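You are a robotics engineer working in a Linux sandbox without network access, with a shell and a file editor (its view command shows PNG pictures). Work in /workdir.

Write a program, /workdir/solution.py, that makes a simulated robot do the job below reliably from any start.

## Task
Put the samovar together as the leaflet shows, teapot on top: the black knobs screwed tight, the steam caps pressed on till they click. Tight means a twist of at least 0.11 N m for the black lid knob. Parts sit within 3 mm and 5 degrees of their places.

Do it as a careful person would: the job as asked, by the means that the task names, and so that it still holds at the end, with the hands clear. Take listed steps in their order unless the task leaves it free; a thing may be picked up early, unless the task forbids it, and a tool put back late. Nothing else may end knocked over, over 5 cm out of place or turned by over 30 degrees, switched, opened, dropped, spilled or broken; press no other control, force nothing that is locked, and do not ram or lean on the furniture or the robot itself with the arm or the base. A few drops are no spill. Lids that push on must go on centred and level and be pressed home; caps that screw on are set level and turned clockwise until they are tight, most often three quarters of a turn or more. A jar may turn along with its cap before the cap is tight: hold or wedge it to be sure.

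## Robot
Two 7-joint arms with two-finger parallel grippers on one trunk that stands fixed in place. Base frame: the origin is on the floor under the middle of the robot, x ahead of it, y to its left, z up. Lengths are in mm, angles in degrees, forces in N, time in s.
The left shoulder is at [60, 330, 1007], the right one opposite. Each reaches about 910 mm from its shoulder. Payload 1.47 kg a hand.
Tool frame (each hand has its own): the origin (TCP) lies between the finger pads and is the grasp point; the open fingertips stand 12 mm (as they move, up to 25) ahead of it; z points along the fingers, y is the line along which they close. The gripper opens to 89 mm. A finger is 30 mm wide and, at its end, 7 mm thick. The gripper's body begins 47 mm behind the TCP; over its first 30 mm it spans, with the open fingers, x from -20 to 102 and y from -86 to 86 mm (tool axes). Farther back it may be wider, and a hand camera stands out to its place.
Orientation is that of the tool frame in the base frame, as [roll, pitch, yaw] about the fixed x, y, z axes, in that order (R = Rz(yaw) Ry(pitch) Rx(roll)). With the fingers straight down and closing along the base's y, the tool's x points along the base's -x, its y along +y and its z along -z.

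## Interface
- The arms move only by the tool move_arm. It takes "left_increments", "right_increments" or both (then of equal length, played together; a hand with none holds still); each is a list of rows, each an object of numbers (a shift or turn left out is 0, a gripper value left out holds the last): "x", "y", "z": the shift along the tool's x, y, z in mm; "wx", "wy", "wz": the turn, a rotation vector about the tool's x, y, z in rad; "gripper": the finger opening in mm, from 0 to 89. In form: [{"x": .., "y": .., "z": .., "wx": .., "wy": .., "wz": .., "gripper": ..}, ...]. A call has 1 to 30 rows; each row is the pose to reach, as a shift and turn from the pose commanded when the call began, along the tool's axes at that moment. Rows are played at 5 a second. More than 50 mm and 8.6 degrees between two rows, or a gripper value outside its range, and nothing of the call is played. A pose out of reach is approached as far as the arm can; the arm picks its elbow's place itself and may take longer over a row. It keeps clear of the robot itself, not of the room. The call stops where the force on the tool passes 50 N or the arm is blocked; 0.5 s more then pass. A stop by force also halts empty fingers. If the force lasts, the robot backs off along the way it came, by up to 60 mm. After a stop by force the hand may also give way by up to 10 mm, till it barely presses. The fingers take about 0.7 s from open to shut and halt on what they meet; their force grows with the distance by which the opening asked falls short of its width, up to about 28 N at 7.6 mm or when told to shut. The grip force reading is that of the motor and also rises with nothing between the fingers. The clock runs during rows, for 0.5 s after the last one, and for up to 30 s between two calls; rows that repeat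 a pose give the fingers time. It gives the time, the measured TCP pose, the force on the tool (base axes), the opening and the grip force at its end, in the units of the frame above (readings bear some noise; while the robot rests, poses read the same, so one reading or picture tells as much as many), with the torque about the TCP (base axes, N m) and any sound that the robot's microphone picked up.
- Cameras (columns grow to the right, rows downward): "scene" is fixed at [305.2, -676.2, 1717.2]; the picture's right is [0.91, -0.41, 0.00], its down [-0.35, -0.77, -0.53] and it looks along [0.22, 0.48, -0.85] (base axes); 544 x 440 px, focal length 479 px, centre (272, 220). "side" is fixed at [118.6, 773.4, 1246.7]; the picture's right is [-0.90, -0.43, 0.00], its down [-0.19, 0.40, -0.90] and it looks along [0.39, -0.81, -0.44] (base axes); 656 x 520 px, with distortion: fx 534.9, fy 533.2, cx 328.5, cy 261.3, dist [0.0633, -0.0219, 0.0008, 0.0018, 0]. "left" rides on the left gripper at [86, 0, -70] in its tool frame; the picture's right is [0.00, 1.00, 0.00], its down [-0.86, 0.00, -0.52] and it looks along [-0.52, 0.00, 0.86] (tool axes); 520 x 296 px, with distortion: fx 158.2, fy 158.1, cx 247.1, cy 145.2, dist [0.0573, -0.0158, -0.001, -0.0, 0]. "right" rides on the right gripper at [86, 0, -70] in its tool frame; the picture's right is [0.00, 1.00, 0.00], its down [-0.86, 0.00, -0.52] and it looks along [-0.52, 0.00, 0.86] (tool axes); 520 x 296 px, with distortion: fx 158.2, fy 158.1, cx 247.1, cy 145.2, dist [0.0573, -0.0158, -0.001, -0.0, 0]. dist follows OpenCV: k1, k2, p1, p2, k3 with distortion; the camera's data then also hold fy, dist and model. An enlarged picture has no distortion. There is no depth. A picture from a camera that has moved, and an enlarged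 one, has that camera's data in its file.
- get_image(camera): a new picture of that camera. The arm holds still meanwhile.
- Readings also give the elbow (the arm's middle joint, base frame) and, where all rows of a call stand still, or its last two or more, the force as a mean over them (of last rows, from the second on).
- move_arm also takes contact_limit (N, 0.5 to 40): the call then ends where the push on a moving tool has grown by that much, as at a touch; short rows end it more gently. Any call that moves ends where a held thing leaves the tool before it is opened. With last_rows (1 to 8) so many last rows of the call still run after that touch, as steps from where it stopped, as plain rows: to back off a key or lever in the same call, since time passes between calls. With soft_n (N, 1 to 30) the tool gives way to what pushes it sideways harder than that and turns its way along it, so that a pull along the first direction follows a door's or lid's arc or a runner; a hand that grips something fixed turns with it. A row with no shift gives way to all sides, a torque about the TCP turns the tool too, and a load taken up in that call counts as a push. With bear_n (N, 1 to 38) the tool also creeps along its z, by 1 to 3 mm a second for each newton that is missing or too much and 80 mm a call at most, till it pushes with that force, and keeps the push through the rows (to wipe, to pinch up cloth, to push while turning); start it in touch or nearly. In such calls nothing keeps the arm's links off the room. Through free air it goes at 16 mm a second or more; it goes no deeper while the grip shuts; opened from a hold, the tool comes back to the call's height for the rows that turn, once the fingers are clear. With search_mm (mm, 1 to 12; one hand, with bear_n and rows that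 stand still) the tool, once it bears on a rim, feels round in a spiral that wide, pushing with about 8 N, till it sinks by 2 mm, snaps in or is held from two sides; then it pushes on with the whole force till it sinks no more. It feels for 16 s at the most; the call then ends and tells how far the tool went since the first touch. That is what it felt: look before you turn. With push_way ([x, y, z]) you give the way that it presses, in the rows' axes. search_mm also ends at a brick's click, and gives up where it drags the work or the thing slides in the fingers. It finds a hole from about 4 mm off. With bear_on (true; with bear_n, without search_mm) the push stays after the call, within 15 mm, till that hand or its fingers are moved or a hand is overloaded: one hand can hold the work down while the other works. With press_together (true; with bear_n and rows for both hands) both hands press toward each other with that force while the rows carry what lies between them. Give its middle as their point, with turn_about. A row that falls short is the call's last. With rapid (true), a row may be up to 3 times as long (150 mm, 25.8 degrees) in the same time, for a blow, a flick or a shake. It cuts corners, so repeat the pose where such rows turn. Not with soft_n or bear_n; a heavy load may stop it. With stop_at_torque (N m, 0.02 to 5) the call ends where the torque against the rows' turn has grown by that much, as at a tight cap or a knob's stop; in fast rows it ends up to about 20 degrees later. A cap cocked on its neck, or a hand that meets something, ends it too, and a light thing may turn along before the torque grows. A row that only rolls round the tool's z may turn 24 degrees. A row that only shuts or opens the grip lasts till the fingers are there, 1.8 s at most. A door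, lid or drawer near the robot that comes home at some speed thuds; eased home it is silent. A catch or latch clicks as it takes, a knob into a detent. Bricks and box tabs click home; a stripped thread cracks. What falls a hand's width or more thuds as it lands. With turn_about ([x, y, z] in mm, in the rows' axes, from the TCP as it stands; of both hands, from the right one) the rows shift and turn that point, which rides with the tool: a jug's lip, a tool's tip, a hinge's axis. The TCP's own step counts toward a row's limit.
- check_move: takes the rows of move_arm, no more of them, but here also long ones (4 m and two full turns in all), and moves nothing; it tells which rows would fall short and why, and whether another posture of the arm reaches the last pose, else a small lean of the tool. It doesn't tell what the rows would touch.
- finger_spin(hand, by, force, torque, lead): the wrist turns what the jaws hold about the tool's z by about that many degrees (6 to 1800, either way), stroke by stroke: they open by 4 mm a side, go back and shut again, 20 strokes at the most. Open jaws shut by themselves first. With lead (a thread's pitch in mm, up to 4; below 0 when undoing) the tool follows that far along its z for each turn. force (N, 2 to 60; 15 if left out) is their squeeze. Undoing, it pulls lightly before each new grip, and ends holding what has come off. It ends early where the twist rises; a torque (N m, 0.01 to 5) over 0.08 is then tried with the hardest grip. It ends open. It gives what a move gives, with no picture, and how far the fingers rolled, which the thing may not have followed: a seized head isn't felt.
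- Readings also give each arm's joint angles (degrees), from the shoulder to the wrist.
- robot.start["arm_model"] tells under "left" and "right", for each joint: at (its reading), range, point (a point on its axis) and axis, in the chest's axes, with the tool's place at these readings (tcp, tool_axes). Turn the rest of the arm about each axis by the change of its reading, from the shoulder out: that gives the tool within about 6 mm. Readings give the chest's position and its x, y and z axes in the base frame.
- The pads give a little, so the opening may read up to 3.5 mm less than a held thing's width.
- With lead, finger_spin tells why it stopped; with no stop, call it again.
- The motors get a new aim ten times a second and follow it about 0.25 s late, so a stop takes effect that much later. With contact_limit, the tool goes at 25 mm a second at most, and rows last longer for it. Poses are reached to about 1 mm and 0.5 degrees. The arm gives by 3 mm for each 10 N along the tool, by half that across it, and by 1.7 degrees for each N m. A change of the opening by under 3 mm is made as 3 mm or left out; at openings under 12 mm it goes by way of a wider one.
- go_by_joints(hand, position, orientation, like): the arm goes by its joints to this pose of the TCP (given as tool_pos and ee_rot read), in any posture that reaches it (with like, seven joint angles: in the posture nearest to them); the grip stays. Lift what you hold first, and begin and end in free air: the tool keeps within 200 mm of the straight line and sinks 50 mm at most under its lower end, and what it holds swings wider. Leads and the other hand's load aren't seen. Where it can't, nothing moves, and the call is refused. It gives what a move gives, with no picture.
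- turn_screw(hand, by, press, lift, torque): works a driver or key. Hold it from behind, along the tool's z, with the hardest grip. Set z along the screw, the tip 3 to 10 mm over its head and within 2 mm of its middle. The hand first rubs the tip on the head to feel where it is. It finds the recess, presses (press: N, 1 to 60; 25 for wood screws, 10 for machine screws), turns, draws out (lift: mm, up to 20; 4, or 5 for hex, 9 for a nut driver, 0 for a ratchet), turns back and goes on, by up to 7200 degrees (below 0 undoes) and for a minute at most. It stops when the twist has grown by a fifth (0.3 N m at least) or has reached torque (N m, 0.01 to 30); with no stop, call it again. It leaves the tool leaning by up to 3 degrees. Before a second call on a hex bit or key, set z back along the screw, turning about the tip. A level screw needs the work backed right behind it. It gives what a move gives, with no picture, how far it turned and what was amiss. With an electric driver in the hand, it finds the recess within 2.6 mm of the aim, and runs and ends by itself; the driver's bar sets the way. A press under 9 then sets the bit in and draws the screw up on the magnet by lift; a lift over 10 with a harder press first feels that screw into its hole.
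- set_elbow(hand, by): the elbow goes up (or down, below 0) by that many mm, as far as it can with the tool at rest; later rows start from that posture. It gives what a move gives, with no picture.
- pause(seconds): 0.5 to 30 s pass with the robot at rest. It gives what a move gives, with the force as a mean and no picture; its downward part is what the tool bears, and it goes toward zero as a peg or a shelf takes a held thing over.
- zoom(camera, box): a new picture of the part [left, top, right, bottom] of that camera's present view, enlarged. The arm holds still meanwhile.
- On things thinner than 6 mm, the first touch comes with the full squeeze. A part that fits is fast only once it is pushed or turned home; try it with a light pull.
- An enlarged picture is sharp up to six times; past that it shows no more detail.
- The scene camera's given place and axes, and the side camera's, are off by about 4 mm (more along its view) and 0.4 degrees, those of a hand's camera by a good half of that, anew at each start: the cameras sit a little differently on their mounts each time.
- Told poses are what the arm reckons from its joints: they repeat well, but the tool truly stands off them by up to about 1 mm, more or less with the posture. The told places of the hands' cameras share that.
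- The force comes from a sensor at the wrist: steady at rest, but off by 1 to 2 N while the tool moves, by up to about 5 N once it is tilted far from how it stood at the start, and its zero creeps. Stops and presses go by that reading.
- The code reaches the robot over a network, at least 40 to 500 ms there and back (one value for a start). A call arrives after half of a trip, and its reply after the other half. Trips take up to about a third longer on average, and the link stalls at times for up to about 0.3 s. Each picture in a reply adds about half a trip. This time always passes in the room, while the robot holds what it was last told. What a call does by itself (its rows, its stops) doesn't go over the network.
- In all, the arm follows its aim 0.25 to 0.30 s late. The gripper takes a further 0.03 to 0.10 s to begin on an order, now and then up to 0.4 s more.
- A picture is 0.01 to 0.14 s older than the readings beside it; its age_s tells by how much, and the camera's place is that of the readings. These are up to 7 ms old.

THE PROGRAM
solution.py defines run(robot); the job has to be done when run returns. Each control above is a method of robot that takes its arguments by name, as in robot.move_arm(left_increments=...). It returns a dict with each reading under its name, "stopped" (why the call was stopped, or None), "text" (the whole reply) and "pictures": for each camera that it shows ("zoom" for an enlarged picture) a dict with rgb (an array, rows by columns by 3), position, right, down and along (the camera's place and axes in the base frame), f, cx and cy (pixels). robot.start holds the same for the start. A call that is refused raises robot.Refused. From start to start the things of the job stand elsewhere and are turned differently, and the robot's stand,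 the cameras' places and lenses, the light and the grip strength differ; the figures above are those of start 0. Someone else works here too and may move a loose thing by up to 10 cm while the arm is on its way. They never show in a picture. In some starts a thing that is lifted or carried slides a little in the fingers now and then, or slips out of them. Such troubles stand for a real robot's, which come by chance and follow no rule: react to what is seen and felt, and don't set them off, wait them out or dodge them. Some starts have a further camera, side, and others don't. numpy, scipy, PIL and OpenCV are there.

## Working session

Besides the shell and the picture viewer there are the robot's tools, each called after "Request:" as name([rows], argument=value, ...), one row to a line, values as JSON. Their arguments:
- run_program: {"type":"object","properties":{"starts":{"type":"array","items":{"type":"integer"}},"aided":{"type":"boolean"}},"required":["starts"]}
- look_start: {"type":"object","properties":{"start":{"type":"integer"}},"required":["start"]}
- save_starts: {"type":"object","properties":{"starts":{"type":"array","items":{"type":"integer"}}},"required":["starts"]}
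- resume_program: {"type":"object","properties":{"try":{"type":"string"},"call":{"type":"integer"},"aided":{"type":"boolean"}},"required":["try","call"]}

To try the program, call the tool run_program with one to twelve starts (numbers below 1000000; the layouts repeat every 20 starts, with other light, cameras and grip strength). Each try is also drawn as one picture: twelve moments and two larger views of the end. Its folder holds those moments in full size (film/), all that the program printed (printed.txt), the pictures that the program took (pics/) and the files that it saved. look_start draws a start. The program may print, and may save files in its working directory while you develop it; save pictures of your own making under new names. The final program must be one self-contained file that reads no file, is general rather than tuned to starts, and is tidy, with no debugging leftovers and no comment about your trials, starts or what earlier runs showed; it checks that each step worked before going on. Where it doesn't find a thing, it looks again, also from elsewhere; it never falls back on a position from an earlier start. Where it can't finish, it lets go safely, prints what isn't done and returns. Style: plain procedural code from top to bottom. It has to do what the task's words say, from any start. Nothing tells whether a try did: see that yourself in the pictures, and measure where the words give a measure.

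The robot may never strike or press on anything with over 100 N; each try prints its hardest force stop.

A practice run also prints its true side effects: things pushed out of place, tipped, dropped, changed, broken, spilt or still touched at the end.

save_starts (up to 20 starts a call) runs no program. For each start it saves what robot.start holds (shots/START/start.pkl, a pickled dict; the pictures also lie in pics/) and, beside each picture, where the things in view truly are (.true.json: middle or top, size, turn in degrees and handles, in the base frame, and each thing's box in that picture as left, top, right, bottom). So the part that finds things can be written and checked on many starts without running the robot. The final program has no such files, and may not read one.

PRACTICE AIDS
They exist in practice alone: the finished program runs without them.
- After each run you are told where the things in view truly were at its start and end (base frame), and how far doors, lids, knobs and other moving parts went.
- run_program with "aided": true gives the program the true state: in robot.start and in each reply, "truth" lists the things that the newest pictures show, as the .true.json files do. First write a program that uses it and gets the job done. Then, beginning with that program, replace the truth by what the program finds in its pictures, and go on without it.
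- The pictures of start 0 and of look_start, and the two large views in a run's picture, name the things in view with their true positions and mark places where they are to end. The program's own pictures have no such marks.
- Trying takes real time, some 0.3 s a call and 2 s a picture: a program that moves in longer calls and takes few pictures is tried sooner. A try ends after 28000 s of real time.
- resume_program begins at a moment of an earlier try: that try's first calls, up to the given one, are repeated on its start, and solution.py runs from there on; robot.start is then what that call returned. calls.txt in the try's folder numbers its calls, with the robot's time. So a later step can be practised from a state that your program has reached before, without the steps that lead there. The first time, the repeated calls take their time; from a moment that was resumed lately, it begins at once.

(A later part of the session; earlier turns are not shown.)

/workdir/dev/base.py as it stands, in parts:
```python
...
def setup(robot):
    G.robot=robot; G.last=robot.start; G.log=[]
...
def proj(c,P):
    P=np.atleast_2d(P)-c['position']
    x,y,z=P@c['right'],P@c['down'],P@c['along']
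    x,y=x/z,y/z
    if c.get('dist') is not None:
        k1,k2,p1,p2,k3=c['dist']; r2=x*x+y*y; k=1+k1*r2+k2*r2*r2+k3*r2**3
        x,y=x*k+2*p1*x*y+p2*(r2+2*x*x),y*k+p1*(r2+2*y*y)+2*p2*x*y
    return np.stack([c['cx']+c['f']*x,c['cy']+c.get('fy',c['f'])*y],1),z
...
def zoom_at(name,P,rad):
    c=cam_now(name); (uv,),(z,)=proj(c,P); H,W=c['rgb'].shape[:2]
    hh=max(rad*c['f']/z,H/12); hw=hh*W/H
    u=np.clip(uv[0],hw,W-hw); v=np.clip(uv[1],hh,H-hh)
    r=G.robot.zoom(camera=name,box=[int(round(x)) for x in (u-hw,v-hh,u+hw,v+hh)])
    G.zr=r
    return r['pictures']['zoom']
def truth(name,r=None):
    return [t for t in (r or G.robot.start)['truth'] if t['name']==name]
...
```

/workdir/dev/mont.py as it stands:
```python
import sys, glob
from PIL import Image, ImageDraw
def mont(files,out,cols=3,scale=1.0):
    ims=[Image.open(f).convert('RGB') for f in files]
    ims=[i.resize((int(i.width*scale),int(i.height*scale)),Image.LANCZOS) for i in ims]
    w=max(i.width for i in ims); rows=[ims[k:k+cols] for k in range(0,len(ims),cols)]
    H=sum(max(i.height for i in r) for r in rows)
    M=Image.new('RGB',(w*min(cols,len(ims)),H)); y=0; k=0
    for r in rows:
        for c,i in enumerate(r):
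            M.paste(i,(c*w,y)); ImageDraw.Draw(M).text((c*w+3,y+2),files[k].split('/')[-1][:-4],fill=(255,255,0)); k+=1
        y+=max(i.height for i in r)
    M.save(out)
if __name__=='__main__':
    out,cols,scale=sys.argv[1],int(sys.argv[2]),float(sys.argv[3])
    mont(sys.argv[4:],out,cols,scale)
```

```bash
cd /workdir; d=$(ls -d runs/* | tail -1); cat $d/printed.txt; python3 dev/mont.py pics/m.png 3 1 $(ls $d/pics/*.png | grep -v 000_)
```

```text
go right t 1.5 [ 329.7 -400.7 1150.2] err [-0.3 -0.7  0.2] [ 0.1 -0.2  0.1] F [-0.1, 0.0, 0.2] open 89.0 j [52.8, -51.1, -33.5, 115.9, -26.8, 107.8, -158.7]
go left t 4.5 [399.7 360.4 899.9] err [-0.3  0.4 -0.1] [ 0.   0.3 -0.1] F [-0.1, 0.3, 0.0] open 89.0 j [8.3, -20.3, -13.1, 148.4, -5.8, 51.8, -90.5]
(0, 0, 0) meas [ 0.5 -0.2 -0. ] err [ 0.5 -0.2 -0. ] [ 0.1 -0.2  0.2] [-0.1, 0.3, 0.0] 5.4
      after pause [ 0.5 -0.3 -0.1]
(0, 0, 0) meas [ 0.5 -0.3 -0.1] err [ 0.5 -0.3 -0.1] [ 0.1 -0.2  0.2] [-0.2, 0.2, 0.0] 7.4
      after pause [ 0.5 -0.3 -0.1]
(0.3, 0, 0) meas [ 0.5 -0.3 -0.1] err [ 0.2 -0.3 -0.1] [ 0.1 -0.2  0.2] [-0.2, 0.2, 0.0] 9.4
      after pause [ 0.2 -0.3 -0.1]
(0.3, 0, 0) meas [ 1.5 -0.2 -0.3] err [ 0.9 -0.2 -0.3] [ 0.1 -0.2  0.2] [-0.1, 0.1, -0.1] 11.4
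      after pause [ 0.8 -0.2 -0.3]
(0.3, 0, 0) meas [ 1.4 -0.2 -0.3] err [ 0.5 -0.2 -0.3] [ 0.1 -0.2  0.2] [-0.2, 0.2, -0.1] 13.4
      after pause [ 0.5 -0.2 -0.3]
(0.3, 0, 0) meas [ 1.4 -0.2 -0.3] err [ 0.2 -0.2 -0.3] [ 0.1 -0.2  0.2] [-0.1, 0.1, -0.1] 15.4
      after pause [ 0.2 -0.2 -0.3]
(0, 0.5, 0) meas [ 1.4 -0.2 -0.3] err [ 0.2 -0.7 -0.3] [ 0.1 -0.2  0.2] [-0.2, 0.1, -0.1] 17.4
      after pause [ 0.2 -0.7 -0.3]
(0, 0.5, 0) meas [2.1  1.4  0.01] err [0.9  0.4  0.01] [ 0.1 -0.2  0.2] [0.2, 0.1, -0.4] 19.5
      after pause [ 0.8   0.4  -0.09]
(0, -0.5, 0) meas [ 2.5  0.3 -0.2] err [ 1.3 -0.2 -0.2] [ 0.1 -0.2  0.2] [-0.1, 0.1, 0.0] 21.5
      after pause [ 1.2 -0.1 -0.2]
(0, -0.5, 0) meas [ 1.2  0.1 -0.3] err [ 0.   0.1 -0.3] [ 0.1 -0.2  0.1] [0.0, 0.2, 0.0] 23.7
      after pause [ 0.1  0.1 -0.3]
(0, 0, 0.5) meas [1.4  0.19 1.  ] err [0.2  0.19 0.5 ] [ 0.1 -0.2  0.2] [-0.1, 0.0, 0.0] 25.7
      after pause [0.2  0.09 0.3 ]
(0, 0, 0.5) meas [1.4  0.09 0.8 ] err [ 0.2   0.09 -0.2 ] [ 0.1 -0.2  0.2] [-0.2, 0.1, 0.1] 27.7
      after pause [ 0.2   0.09 -0.2 ]
(2, 0, 0) meas [ 3.7  -0.41  0.7 ] err [ 0.5  -0.41 -0.3 ] [ 0.1 -0.2  0.2] [-0.2, 0.2, 0.2] 29.7
      after pause [ 0.4  -0.31 -0.3 ]
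(-2, 0, 0) meas [ 1.3  -0.11  0.9 ] err [ 0.1  -0.11 -0.1 ] [ 0.1 -0.2  0.2] [-0.2, -0.2, 0.0] 31.7
      after pause [ 0.2  -0.11 -0.1 ]
(0, 0, 10) meas [ 1.4  -0.36 11.3 ] err [ 0.2  -0.36  0.3 ] [ 0.1 -0.2  0.1] [-0.2, 0.4, -0.2] 33.7
      after pause [ 0.2  -0.46 -0.  ]
(0, 0, 10) meas [ 1.5  -0.11 21.1 ] err [ 0.3  -0.11  0.1 ] [ 0.1 -0.2  0.2] [-0.1, -0.2, 0.3] 35.8
      after pause [ 0.2  -0.21 -0.  ]
(0, 0, 10) meas [ 1.5  -0.46 31.  ] err [ 0.3  -0.46 -0.  ] [ 0.1 -0.2  0.1] [-0.1, 0.1, 0.0] 37.9
      after pause [ 0.3  -0.56 -0.3 ]
(0, 0, -30) meas [ 1.7 -0.6  0.3] err [ 0.5 -0.6 -0.7] [ 0.5  0.  -0.3] [-0.2, 0.0, 0.3] 39.8
      after pause [ 0.1  -0.41  0.1 ]
(0, 0, 30) meas [ 1.1  -0.27 31.3 ] err [-0.1  -0.27  0.3 ] [ 0.2  0.  -0.3] [-0.2, 0.1, -0.2] 41.8
      after pause [-0.1  -0.26 -0.  ]
(0, 0, -30) meas [1.9  0.19 1.2 ] err [0.7  0.19 0.2 ] [ 0.4  0.  -0.3] [0.0, 0.0, 0.2] 43.8
      after pause [ 0.7  -0.01  0.1 ]
(20, 0, 0) meas [21.5   0.06  1.2 ] err [0.3  0.06 0.2 ] [ 0.3 -0.1 -0.3] [-0.2, 0.0, 0.1] 45.9
      after pause [0.3  0.06 0.3 ]
(-20, 0, 0) meas [ 1.2  -0.01  1.6 ] err [-0.   -0.01  0.6 ] [ 0.3  0.1 -0.4] [0.1, 0.1, 0.0] 47.9
      after pause [0.3  0.09 0.6 ]
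(0, 20, 0) meas [ 2.03 19.49  1.9 ] err [ 0.83 -0.51  0.9 ] [ 0.4  0.  -0.3] [0.0, 0.3, 0.0] 49.9
      after pause [ 0.73 -0.81  0.7 ]
(0, -20, 0) meas [ 1.2  -0.41  1.  ] err [-0.   -0.41 -0.  ] [ 0.3  0.  -0.4] [0.2, 0.0, 0.3] 51.9
      after pause [ 0.2  -0.11 -0.  ]
(0, 0, 0) meas [ 1.4  -0.11  1.  ] err [ 0.2  -0.11 -0.  ] [ 0.3  0.  -0.4] [0.1, 0.0, 0.2] 53.9
      after pause [ 0.2  -0.11 -0.  ]
(0, 0, 0) meas [ 1.4  -0.11  1.  ] err [ 0.2  -0.11 -0.  ] [ 0.3  0.  -0.4] [0.0, 0.1, 0.2] 55.9
      after pause [ 0.2  -0.11 -0.  ]
go left t 58.3 [399.9 360.  790.2] err [-0.1  0.   0.2] [ 0.   0.1 -0.3] F [0.2, 0.1, -0.1] open 89.0 j [9.9, -3.3, -15.3, 155.1, -1.9, 28.2, -93.9]
grip left 89 89.0 0.1 [-0.1, 0.1, -0.1] None
89 stopped in row 10 (left hand): the force on the tool changed by as much as was asked; the commanded pose now lies on the row's line, as far along as the tool got [400.1, 359.6, 752.4] [-0.3, 0.3, 1.0] 89.0 61.7
[400.1, 359.6, 752.4] [0.0, 0.1, 0.6]
go left t 63.7 [399.3 360.3 789.6] err [-0.7  0.3 -0.4] [-0.  -0.1 -0.2] F [-0.3, -0.2, 0.3] open 89.0 j [9.9, -3.5, -15.4, 155.4, -2.0, 27.8, -93.8]
go left t 65.3 [400.9 360.  790.6] err [0.9 0.  0.6] [-0.   0.   0.3] F [0.0, 0.2, 0.1] open 70.1 j [9.9, -3.4, -15.3, 155.1, -2.0, 28.2, -93.3]
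grip left 70 70.1 0.0 [0.0, 0.2, 0.1] None
70 stopped in row 8 (left hand): the force on the tool changed by as much as was asked; the commanded pose now lies on the row's line, as far along as the tool got [401.0, 359.6, 758.9] [0.6, -0.4, 0.7] 70.1 68.5
[400.9, 359.7, 758.8] [0.3, -0.1, 0.5]
go left t 70.5 [399.4 360.  790.2] err [-0.6  0.   0.2] [-0.  -0.1 -0.2] F [-0.1, 0.1, 0.3] open 70.1 j [9.9, -3.6, -15.2, 155.4, -2.1, 28.0, -93.7]
go left t 71.5 [399.5 359.8 790.1] err [-0.5 -0.2  0.1] [-0.  -0.  -0.3] F [-0.1, 0.2, 0.1] open 49.9 j [9.9, -3.5, -15.2, 155.3, -2.0, 28.0, -93.8]
grip left 50 49.9 0.1 [-0.1, 0.2, 0.0] None
50 stopped in row 7 (left hand): the force on the tool changed by as much as was asked; the commanded pose now lies on the row's line, as far along as the tool got [400.1, 360.0, 763.0] [0.5, 0.3, 0.8] 49.9 74.5
[400.0, 360.0, 763.0] [0.3, 0.1, 0.3]
go left t 76.6 [400.4 359.9 790.2] err [ 0.4 -0.1  0.2] [ 0.  -0.1  0.3] F [0.5, 0.2, -0.2] open 49.9 j [9.9, -3.5, -15.2, 155.2, -2.0, 28.0, -93.3]
go left t 77.6 [400.4 359.8 790.1] err [ 0.4 -0.2  0.1] [-0.   0.   0.2] F [0.3, -0.1, -0.1] open 30.1 j [9.9, -3.4, -15.2, 155.2, -1.9, 28.1, -93.3]
grip left 30 30.1 0.1 [0.4, 0.0, -0.1] None
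30 stopped in row 7 (left hand): the force on the tool changed by as much as was asked; the commanded pose now lies on the row's line, as far along as the tool got [400.4, 360.4, 765.2] [0.5, -0.5, 1.2] 30.1 80.6
[400.3, 360.4, 765.2] [0.0, 0.1, 0.2]
go left t 82.7 [399.5 359.9 790. ] err [-0.5 -0.1  0. ] [-0.  -0.1 -0.3] F [0.3, 0.2, -0.2] open 30.1 j [9.7, -3.6, -15.1, 155.4, -2.0, 27.9, -93.8]
go left t 84.3 [400.2 359.9 789.8] err [ 0.2 -0.1 -0.2] [-0.5  0.1  0.2] F [0.3, 0.3, 0.2] open 14.7 j [9.8, -3.3, -15.3, 155.1, -0.9, 28.2, -94.4]
grip left 15 14.7 0.0 [0.3, 0.4, 0.1] None
15 stopped in row 7 (left hand): the force on the tool changed by as much as was asked; the commanded pose now lies on the row's line, as far along as the tool got [400.0, 360.1, 765.6] [0.2, 0.0, 1.1] 14.7 87.2
[399.9, 360.1, 765.6] [0.1, -0.2, 0.5]
go left t 89.3 [400.1 359.7 789.9] err [ 0.1 -0.3 -0.1] [ 0.1 -0.1 -0. ] F [0.2, -0.2, -0.2] open 14.7 j [9.9, -3.4, -15.2, 155.3, -2.0, 27.9, -93.5]
go left t 91.0 [399.8 359.7 789.9] err [-0.2 -0.3 -0.1] [ 0.1 -0.1 -0.3] F [0.2, 0.1, -0.2] open 0.0 j [9.9, -3.4, -15.2, 155.3, -2.0, 27.9, -93.8]
grip left 0 0.0 22.6 [0.1, 0.0, -0.1] None
0 stopped in row 7 (left hand): the force on the tool changed by as much as was asked; the commanded pose now lies on the row's line, as far along as the tool got [399.9, 359.8, 764.5] [0.0, 0.2, 1.5] 0.0 93.9
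[399.9, 359.9, 764.5] [0.0, -0.1, 0.6]
go left t 95.9 [399.6 360.  790.1] err [-0.4  0.   0.1] [ 0.1 -0.2  0.2] F [0.1, 0.0, 0.1] open 0.0 j [9.8, -3.5, -15.2, 155.4, -2.1, 27.9, -93.2]
time_s: 95.0
left_tool_pos: [399.9, 359.9, 764.5]
left_ee_rot: [-179.9, 0.1, -90.3]
left_contact_force: [0.0, -0.1, 0.6]
left_mean force: [-0.02, -0.07, 0.65]
left_torque: [-0.04, 0.0, 0.0]
left_opening: 0.0
left_grip_force: 23.0
left_joint angles: [10.1, 2.0, -14.9, 155.6, 1.2, 22.3, -96.2]
left_elbow: [121.8, 333.1, 1298.1]
right_tool_pos: [329.8, -400.4, 1150.1]
right_ee_rot: [180.0, -0.1, -179.9]
right_contact_force: [-0.1, -0.1, -0.1]
right_mean force: [-0.14, -0.08, -0.1]
right_torque: [0.03, -0.01, -0.01]
right_opening: 89.0
right_grip_force: 0.1
right_joint angles: [52.9, -50.8, -33.5, 115.8, -26.7, 107.9, -158.7]
right_elbow: [-37.0, -507.1, 1225.9]
chest position: [-0.0, -0.1, 1007.0]
chest axes: [[1.0, 0.0, 0.0], [0.0, 1.0, 0.0], [0.0, 0.0, 1.0]]
```

View /workdir/pics/m.png

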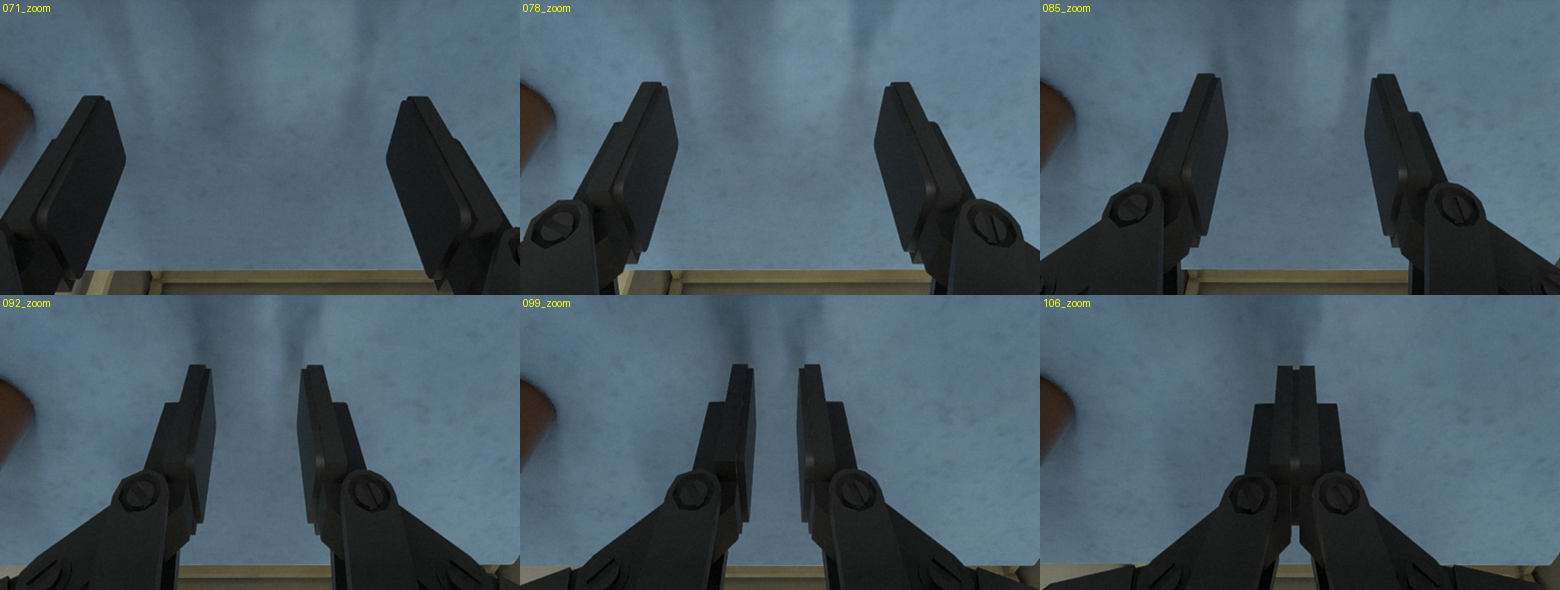

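```bash
cd /workdir; cat > dev/e3.py <<'EOF'
def run(robot):
    setup(robot)
    T=robot.start['truth']; out=[]
    B=np.array(truth('brass samovar boiler')[0]['centre'])+[37,0,0]
    items=[(t['name'],np.array(t['centre']),max(t['size'][2]*.6,t['size'][0]*.45)) for t in T if 'leaf' not in t['name']]
    items+=[('tap',B+[-110,0,-10],40),('base',B+[0,-30,-60],60),('rim',B+[0,0,70],60),('ring',np.array([B[0]-187,B[1]-120,748]),40)]
    for n,P,rad in items:
        for cam in ('scene','side'):
            c=robot.start['pictures'][cam]; (uv,),_=proj(c,P); H,W=c['rgb'].shape[:2]
            if 10<uv[0]<W-10 and 10<uv[1]<H-10:
                out.append((n,cam,P,zoom_at(cam,P,rad)))
    pickle.dump((T,out),open('views.pkl','wb'))
EOF
cat dev/base.py dev/e3.py > solution.py
```

```text
(no output)
```

Request:
run_program(starts=[1,18], aided=true)

```text
start 1: the program ran to its end; ended at 12 s after 36 calls; force stops 0; side effects: none; picture: runs/006_start1/film.png
truly, at the start (base frame, mm): ash pan middle [585.0, -435.0, 749.0], turned 107.0 degrees; samovar tap plug middle [666.0, -87.0, 769.0], turned 86.0 degrees; copper fire tube middle [708.0, 126.0, 812.0], turned -171.0 degrees; charcoal basket middle [453.0, 340.0, 796.0], turned 76.0 degrees; brass samovar lid middle [467.0, 156.0, 755.0], turned 74.0 degrees; brass teapot crown middle [648.0, 386.0, 765.0], turned -127.0 degrees; green teapot middle [466.0, -313.0, 771.0], turned -102.0 degrees; tea strainer middle [361.0, -502.0, 762.0], turned 40.0 degrees; green teapot lid middle [327.0, -327.0, 755.0], turned -152.0 degrees; black lid knob middle [397.0, -201.0, 753.0], turned 180.0 degrees; black lid knob middle [368.0, 24.0, 753.0], turned -179.0 degrees; copper steam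 cap middle [343.0, 209.0, 748.0], turned -80.0 degrees; copper steam cap middle [380.0, 291.0, 748.0], turned 68.0 degrees; brass samovar boiler middle [508.0, -60.0, 827.0], turned -90.0 degrees; samovar leaflet middle [744.0, -390.0, 873.0], turned -90.0 degrees
truly, at the end (base frame, mm): ash pan middle [585.0, -435.0, 749.0], turned 107.0 degrees; samovar tap plug middle [666.0, -87.0, 769.0], turned 86.0 degrees; copper fire tube middle [708.0, 126.0, 812.0], turned -171.0 degrees; charcoal basket middle [453.0, 340.0, 796.0], turned 76.0 degrees; brass samovar lid middle [467.0, 156.0, 755.0], turned 74.0 degrees; brass teapot crown middle [648.0, 386.0, 765.0], turned -127.0 degrees; green teapot middle [466.0, -313.0, 771.0], turned -102.0 degrees; tea strainer middle [361.0, -502.0, 762.0], turned 40.0 degrees; green teapot lid middle [327.0, -327.0, 755.0], turned -152.0 degrees; black lid knob middle [397.0, -201.0, 753.0], turned 180.0 degrees; black lid knob middle [368.0, 24.0, 753.0], turned -179.0 degrees; copper steam cap middle [343.0, 209.0, 748.0], turned -80.0 degrees; copper steam cap middle [380.0, 291.0, 748.0], turned 68.0 degrees; brass samovar boiler middle [508.0, -60.0, 827.0], turned -90.0 degrees; samovar leaflet middle [744.0, -390.0, 873.0], turned -90.0 degrees

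start 18: the program ran to its end; ended at 9 s after 36 calls; force stops 0; side effects: none; picture: runs/006_start18/film.png
truly, at the start (base frame, mm): ash pan middle [522.0, -157.0, 749.0], turned 82.0 degrees; samovar tap plug middle [347.0, 98.0, 769.0], turned 40.0 degrees; copper fire tube middle [728.0, 54.0, 812.0], turned 29.0 degrees; charcoal basket middle [440.0, 248.0, 796.0], turned 112.0 degrees; brass samovar lid middle [611.0, 388.0, 755.0], turned 166.0 degrees; brass teapot crown middle [421.0, 395.0, 765.0], turned -152.0 degrees; green teapot middle [388.0, -272.0, 771.0], turned -9.0 degrees; tea strainer middle [543.0, -280.0, 762.0], turned 126.0 degrees; green teapot lid middle [429.0, -142.0, 755.0], turned 109.0 degrees; black lid knob middle [428.0, 518.0, 753.0], turned 157.0 degrees; black lid knob middle [315.0, 414.0, 753.0], turned -9.0 degrees; copper steam cap middle [365.0, 274.0, 748.0], turned 160.0 degrees; copper steam cap middle [702.0, 132.0, 748.0], turned -135.0 degrees; brass samovar boiler middle [508.0, 90.0, 827.0], turned -90.0 degrees
truly, at the end (base frame, mm): ash pan middle [522.0, -157.0, 749.0], turned 82.0 degrees; samovar tap plug middle [347.0, 98.0, 769.0], turned 40.0 degrees; copper fire tube middle [728.0, 54.0, 812.0], turned 29.0 degrees; charcoal basket middle [440.0, 248.0, 796.0], turned 112.0 degrees; brass samovar lid middle [611.0, 388.0, 755.0], turned 166.0 degrees; brass teapot crown middle [421.0, 395.0, 765.0], turned -152.0 degrees; green teapot middle [388.0, -272.0, 771.0], turned -9.0 degrees; tea strainer middle [543.0, -280.0, 762.0], turned 126.0 degrees; green teapot lid middle [429.0, -142.0, 755.0], turned 109.0 degrees; black lid knob middle [428.0, 518.0,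 753.0], turned 157.0 degrees; black lid knob middle [315.0, 414.0, 753.0], turned -9.0 degrees; copper steam cap middle [365.0, 274.0, 748.0], turned 160.0 degrees; copper steam cap middle [702.0, 132.0, 748.0], turned -135.0 degrees; brass samovar boiler middle [508.0, 90.0, 827.0], turned -90.0 degrees
```

```bash
cd /workdir; ls runs runs/*start1 runs/*start18; cat > dev/rect.py <<'EOF'
import sys; sys.path.insert(0,'/workdir/dev')
from base import *
from PIL import Image, ImageDraw
def rect(c,P,half,z0,z1,ppm,gain=1.0,gamma=0.7):
    """picture laid onto the upright plane through P that faces the camera"""
    d=np.array(P[:2])-c['position'][:2]; d/=np.linalg.norm(d); e=np.array([d[1],-d[0],0])
    u=np.arange(-half,half,1/ppm); z=np.arange(z1,z0,-1/ppm)
    U,Z=np.meshgrid(u,z); X=np.stack([P[0]+U*e[0],P[1]+U*e[1],Z],-1).reshape(-1,3)
    uv,_=proj(c,X); uv=uv.reshape(*U.shape,2).astype(np.float32)-0.5
    im=cv2.remap(c['rgb'],uv[...,0],uv[...,1],cv2.INTER_CUBIC)
    im=(255*(im/255.*gain).clip(0,1)**gamma).astype(np.uint8)
    I=Image.fromarray(im); D=ImageDraw.Draw(I,'RGBA')
    for a in range(int(-half)//10*10,int(half)+1,10):
        x=(a+half)*ppm; D.line([x,0,x,I.height],fill=(255,255,255,50)); D.text((x+1,I.height-12),str(a),fill=(255,255,0))
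    for a in range(int(z0)//10*10,int(z1)+1,10):
        y=(z1-a)*ppm; D.line([0,y,I.width,y],fill=(255,255,255,50)); D.text((1,y),str(a-740),fill=(255,255,0))
    el=np.degrees(np.arctan2(c['position'][2]-(z0+z1)/2,np.linalg.norm(np.array(P[:2])-c['position'][:2])))
    D.text((30,2),'el %.1f az %.0f'%(el,np.degrees(np.arctan2(d[1],d[0]))),fill=(255,255,0))
    return I
def sheet(ims,out,W=2000):
    x=y=h=0; pos=[]
    for i in ims:
        if x+i.width>W: x=0;y+=h;h=0
        pos.append((x,y)); x+=i.width+4; h=max(h,i.height+4)
    M=Image.new('RGB',(W,y+h))
    for i,p in zip(ims,pos): M.paste(i,p)
    M.save(out)
EOF
cat > t_r.py <<'EOF'
from dev.rect import *
import glob
V=[]
for f in sorted(glob.glob('runs/00[67]*/views.pkl')): V+=pickle.load(open(f,'rb'))[1]
def show(names,half,z1,ppm): return [rect(c,P,half,725,740+z1,ppm) for n,cam,P,c in V if n in names]
sheet(show(['samovar tap plug'],25,68,8)+show(['black lid knob'],20,38,9)[:5]+show(['copper steam cap'],15,25,10)[:5]+show(['green teapot lid'],32,40,7),'pics/m.png')
EOF
python3 t_r.py
```

```text
runs:
002_start0
003_start5
004_start3
005_start3
006_start1
006_start18

runs/006_start1:
calls.txt
film
film.png
pics
printed.txt
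solution.py
views.pkl

runs/006_start18:
calls.txt
film
film.png
pics
printed.txt
solution.py
views.pkl
```

View /workdir/pics/m.png

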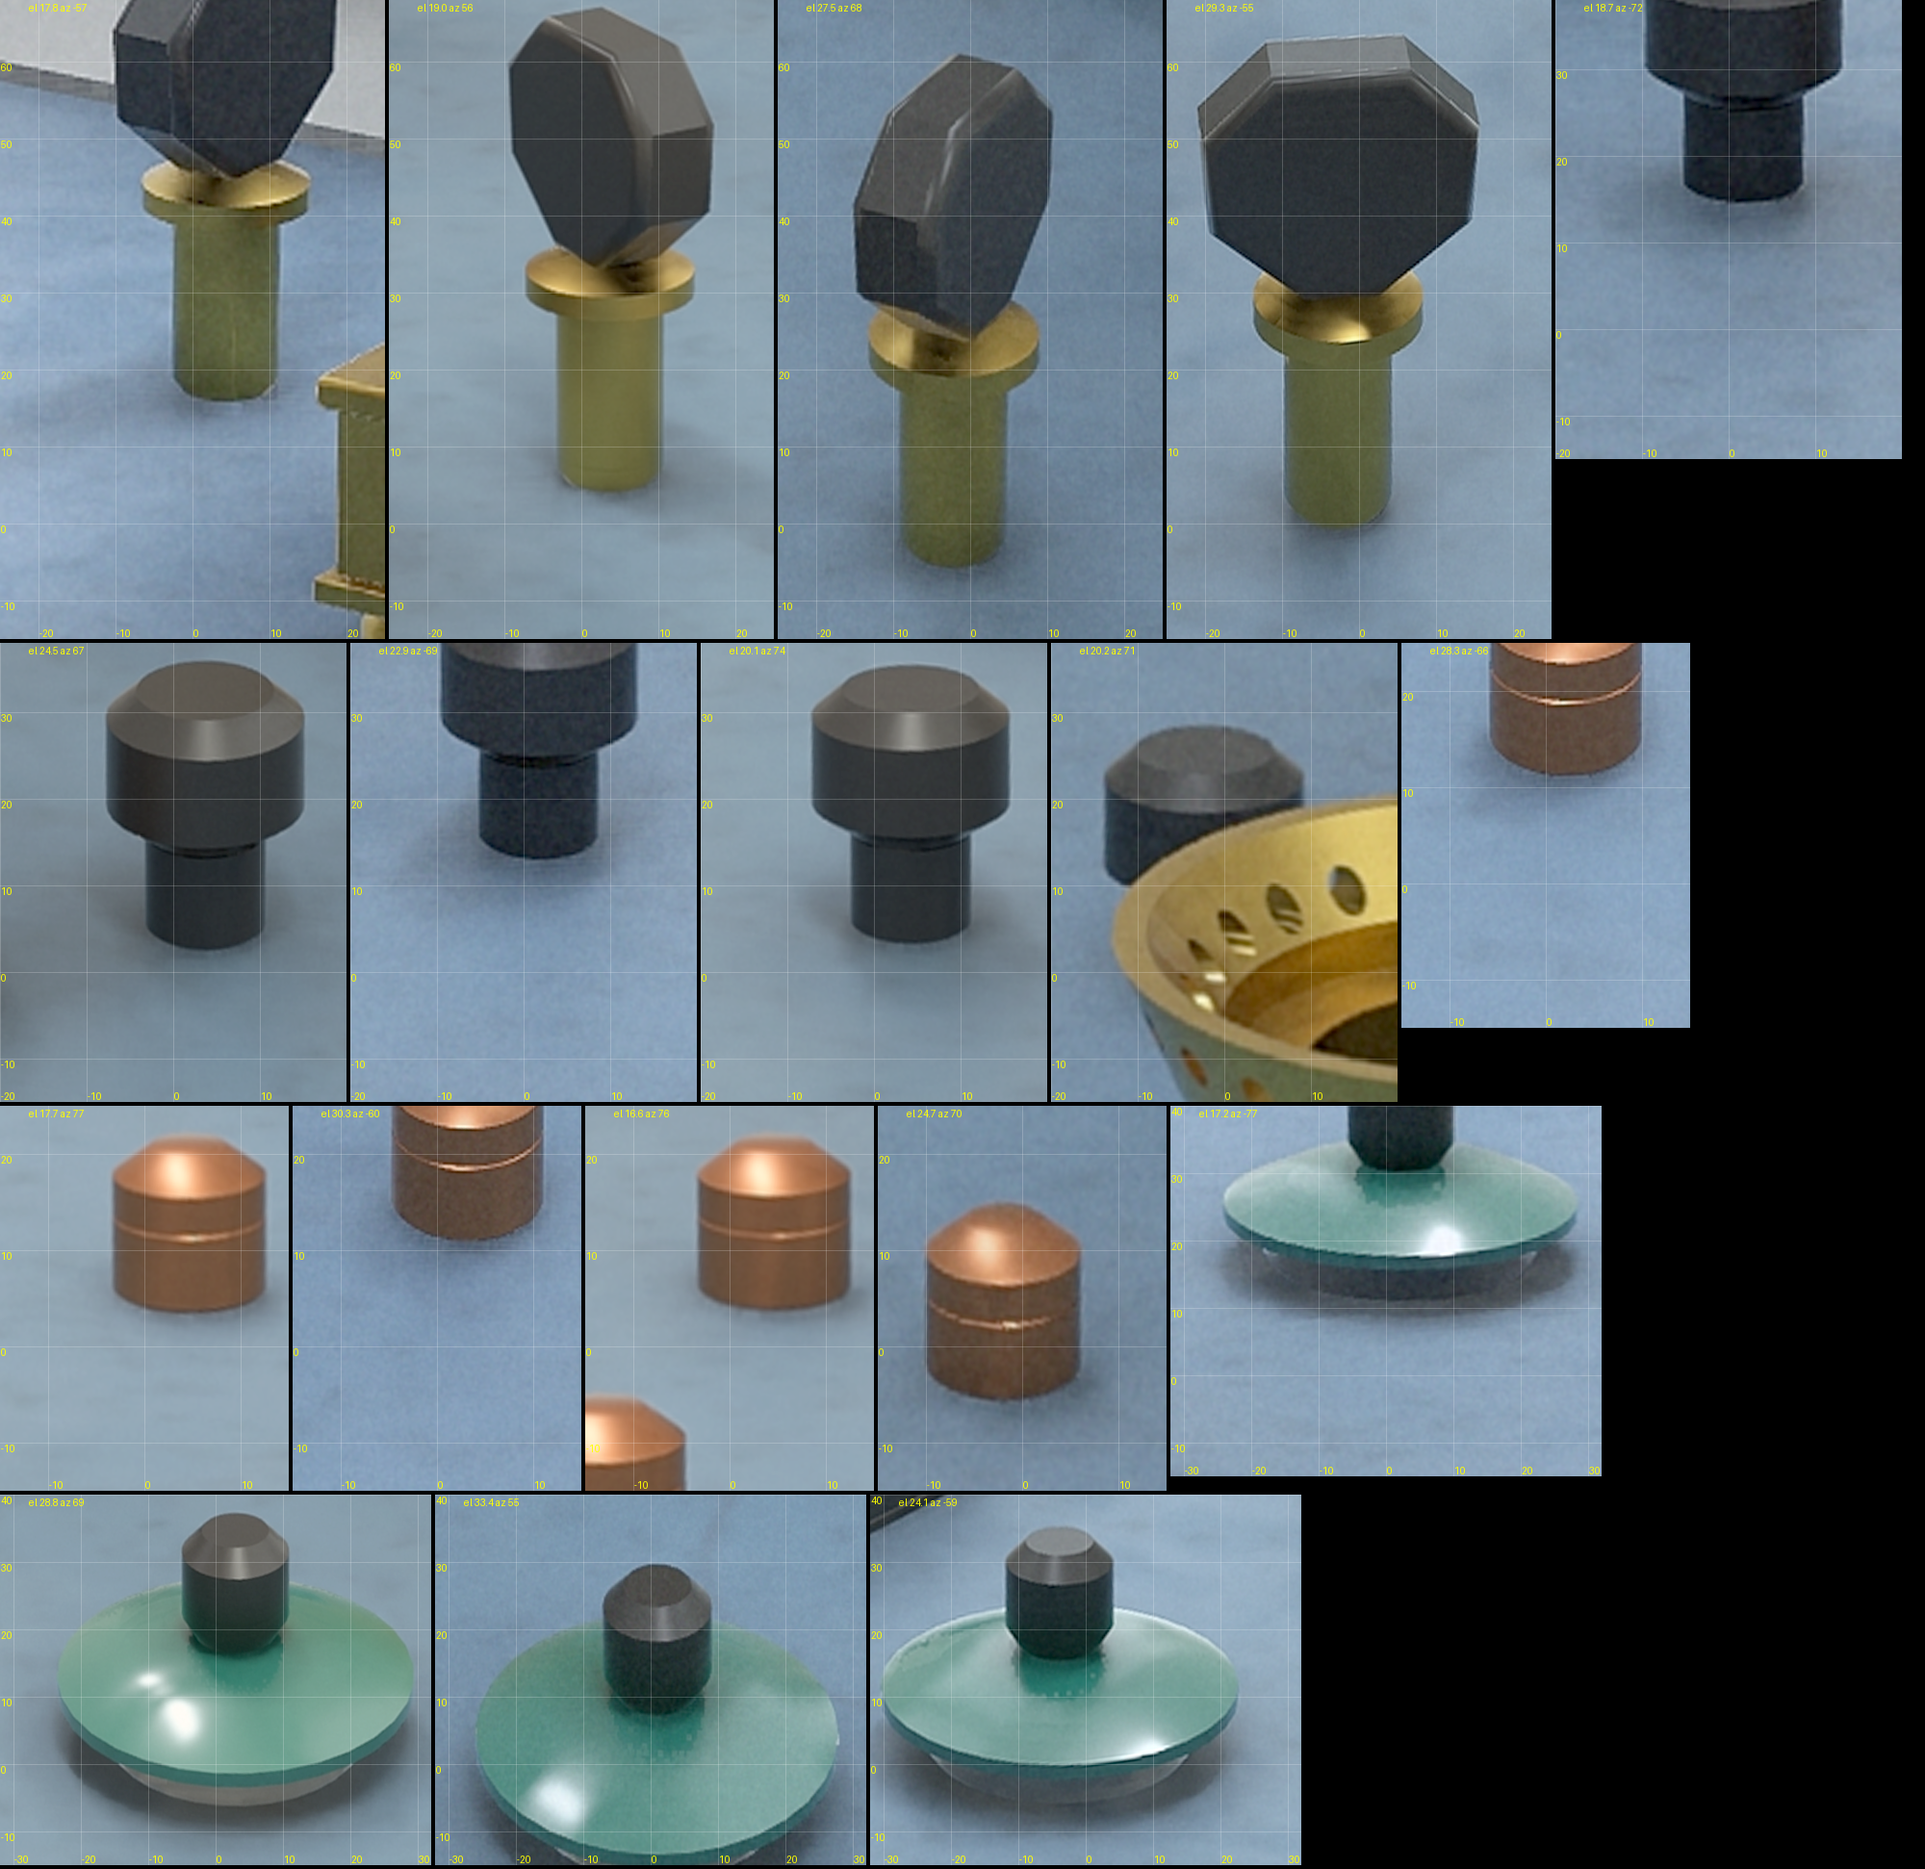

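```bash
cd /workdir; cat > t_r.py <<'EOF'
from dev.rect import *
import glob
V=[]
for f in sorted(glob.glob('runs/00[67]*/views.pkl')): V+=pickle.load(open(f,'rb'))[1]
def show(names,half,z1,ppm,z0=-15): return [rect(c,P,half,740+z0,740+z1,ppm) for n,cam,P,c in V if n in names]
a=show(['brass samovar lid'],75,60,5,-20); b=show(['brass teapot crown'],50,85,5,-10); c=show(['tea strainer'],35,70,5); d=show(['green teapot'],80,90,4.5); e=show(['charcoal basket'],30,140,3.6)
sheet([a[0],a[3],e[0],e[1]]+[b[0],b[1],b[3],c[1]]+[d[0],d[2],c[2]],'pics/m.png')
EOF
python3 t_r.py
```

```text
(no output)
```

View /workdir/pics/m.png

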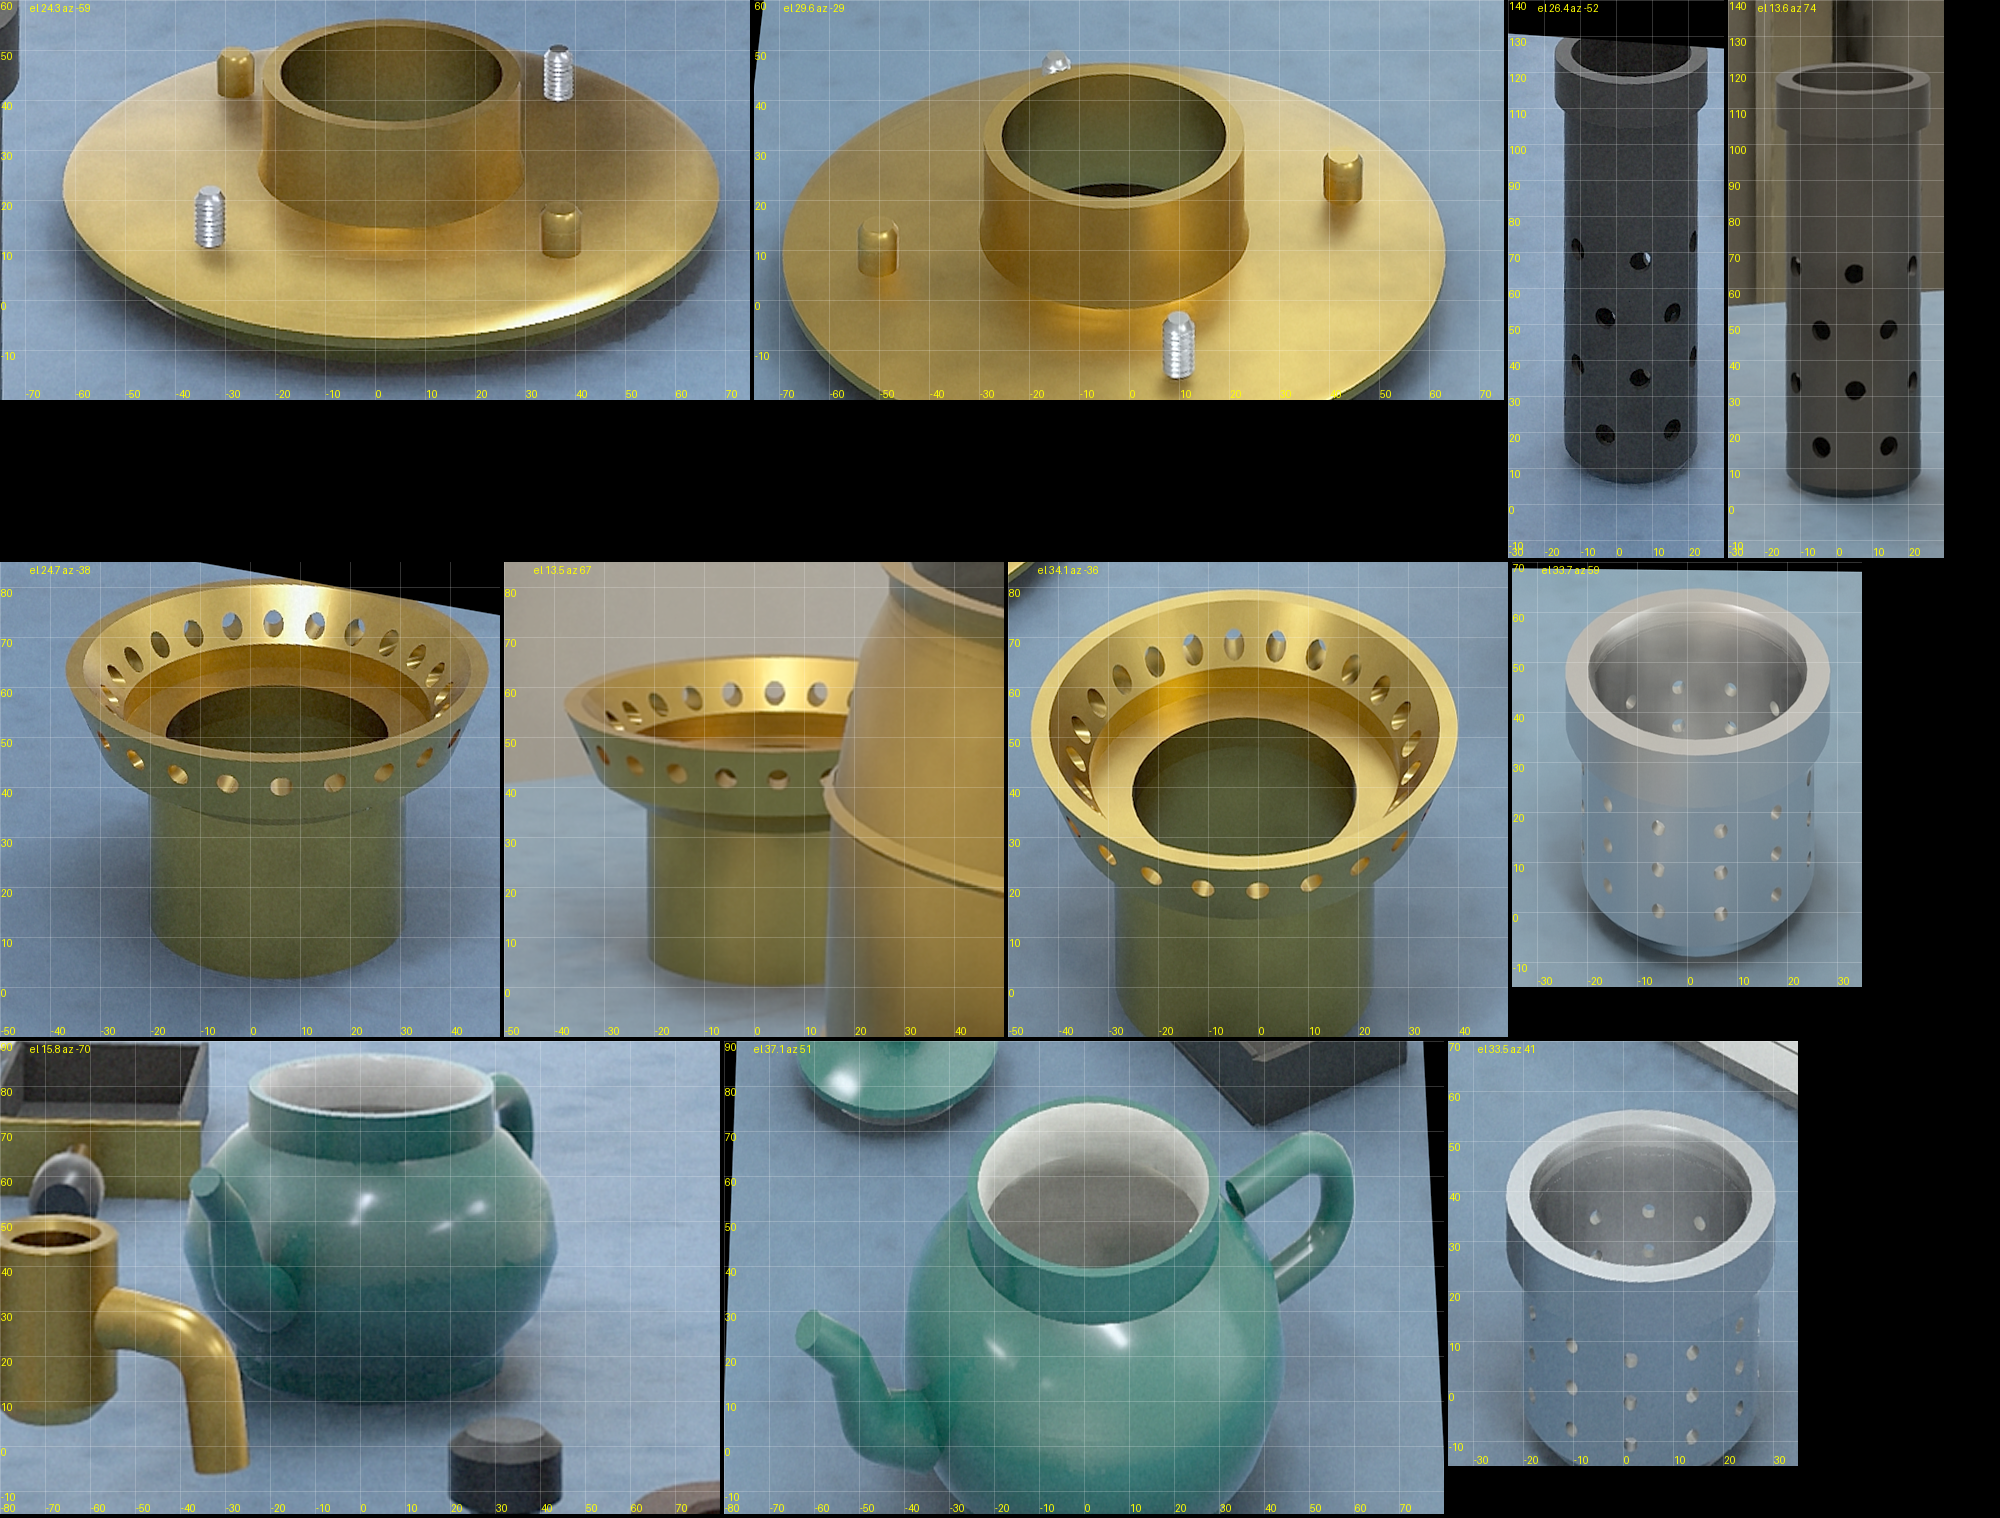

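```bash
cd /workdir; cat > t_r.py <<'EOF'
from dev.rect import *
import glob
V=[]
for f in sorted(glob.glob('runs/00[67]*/views.pkl')): V+=pickle.load(open(f,'rb'))[1]
def show(names,half,z1,ppm,z0=-15): return [rect(c,P,half,740+z0,740+z1,ppm) for n,cam,P,c in V if n in names]
a=[rect(c,P+[37,0,0],155,720,950,3.1) for n,cam,P,c in V if n=='brass samovar boiler']; b=show(['base'],75,70,4.5,-25); c=show(['ash pan'],75,60,4.2,-35); d=show(['tap'],35,115,5,40)
sheet([a[1],a[2]]+[b[1],b[2],d[1]]+[c[1],c[2],d[2]],'pics/m.png')
EOF
python3 t_r.py
```

```text
(no output)
```

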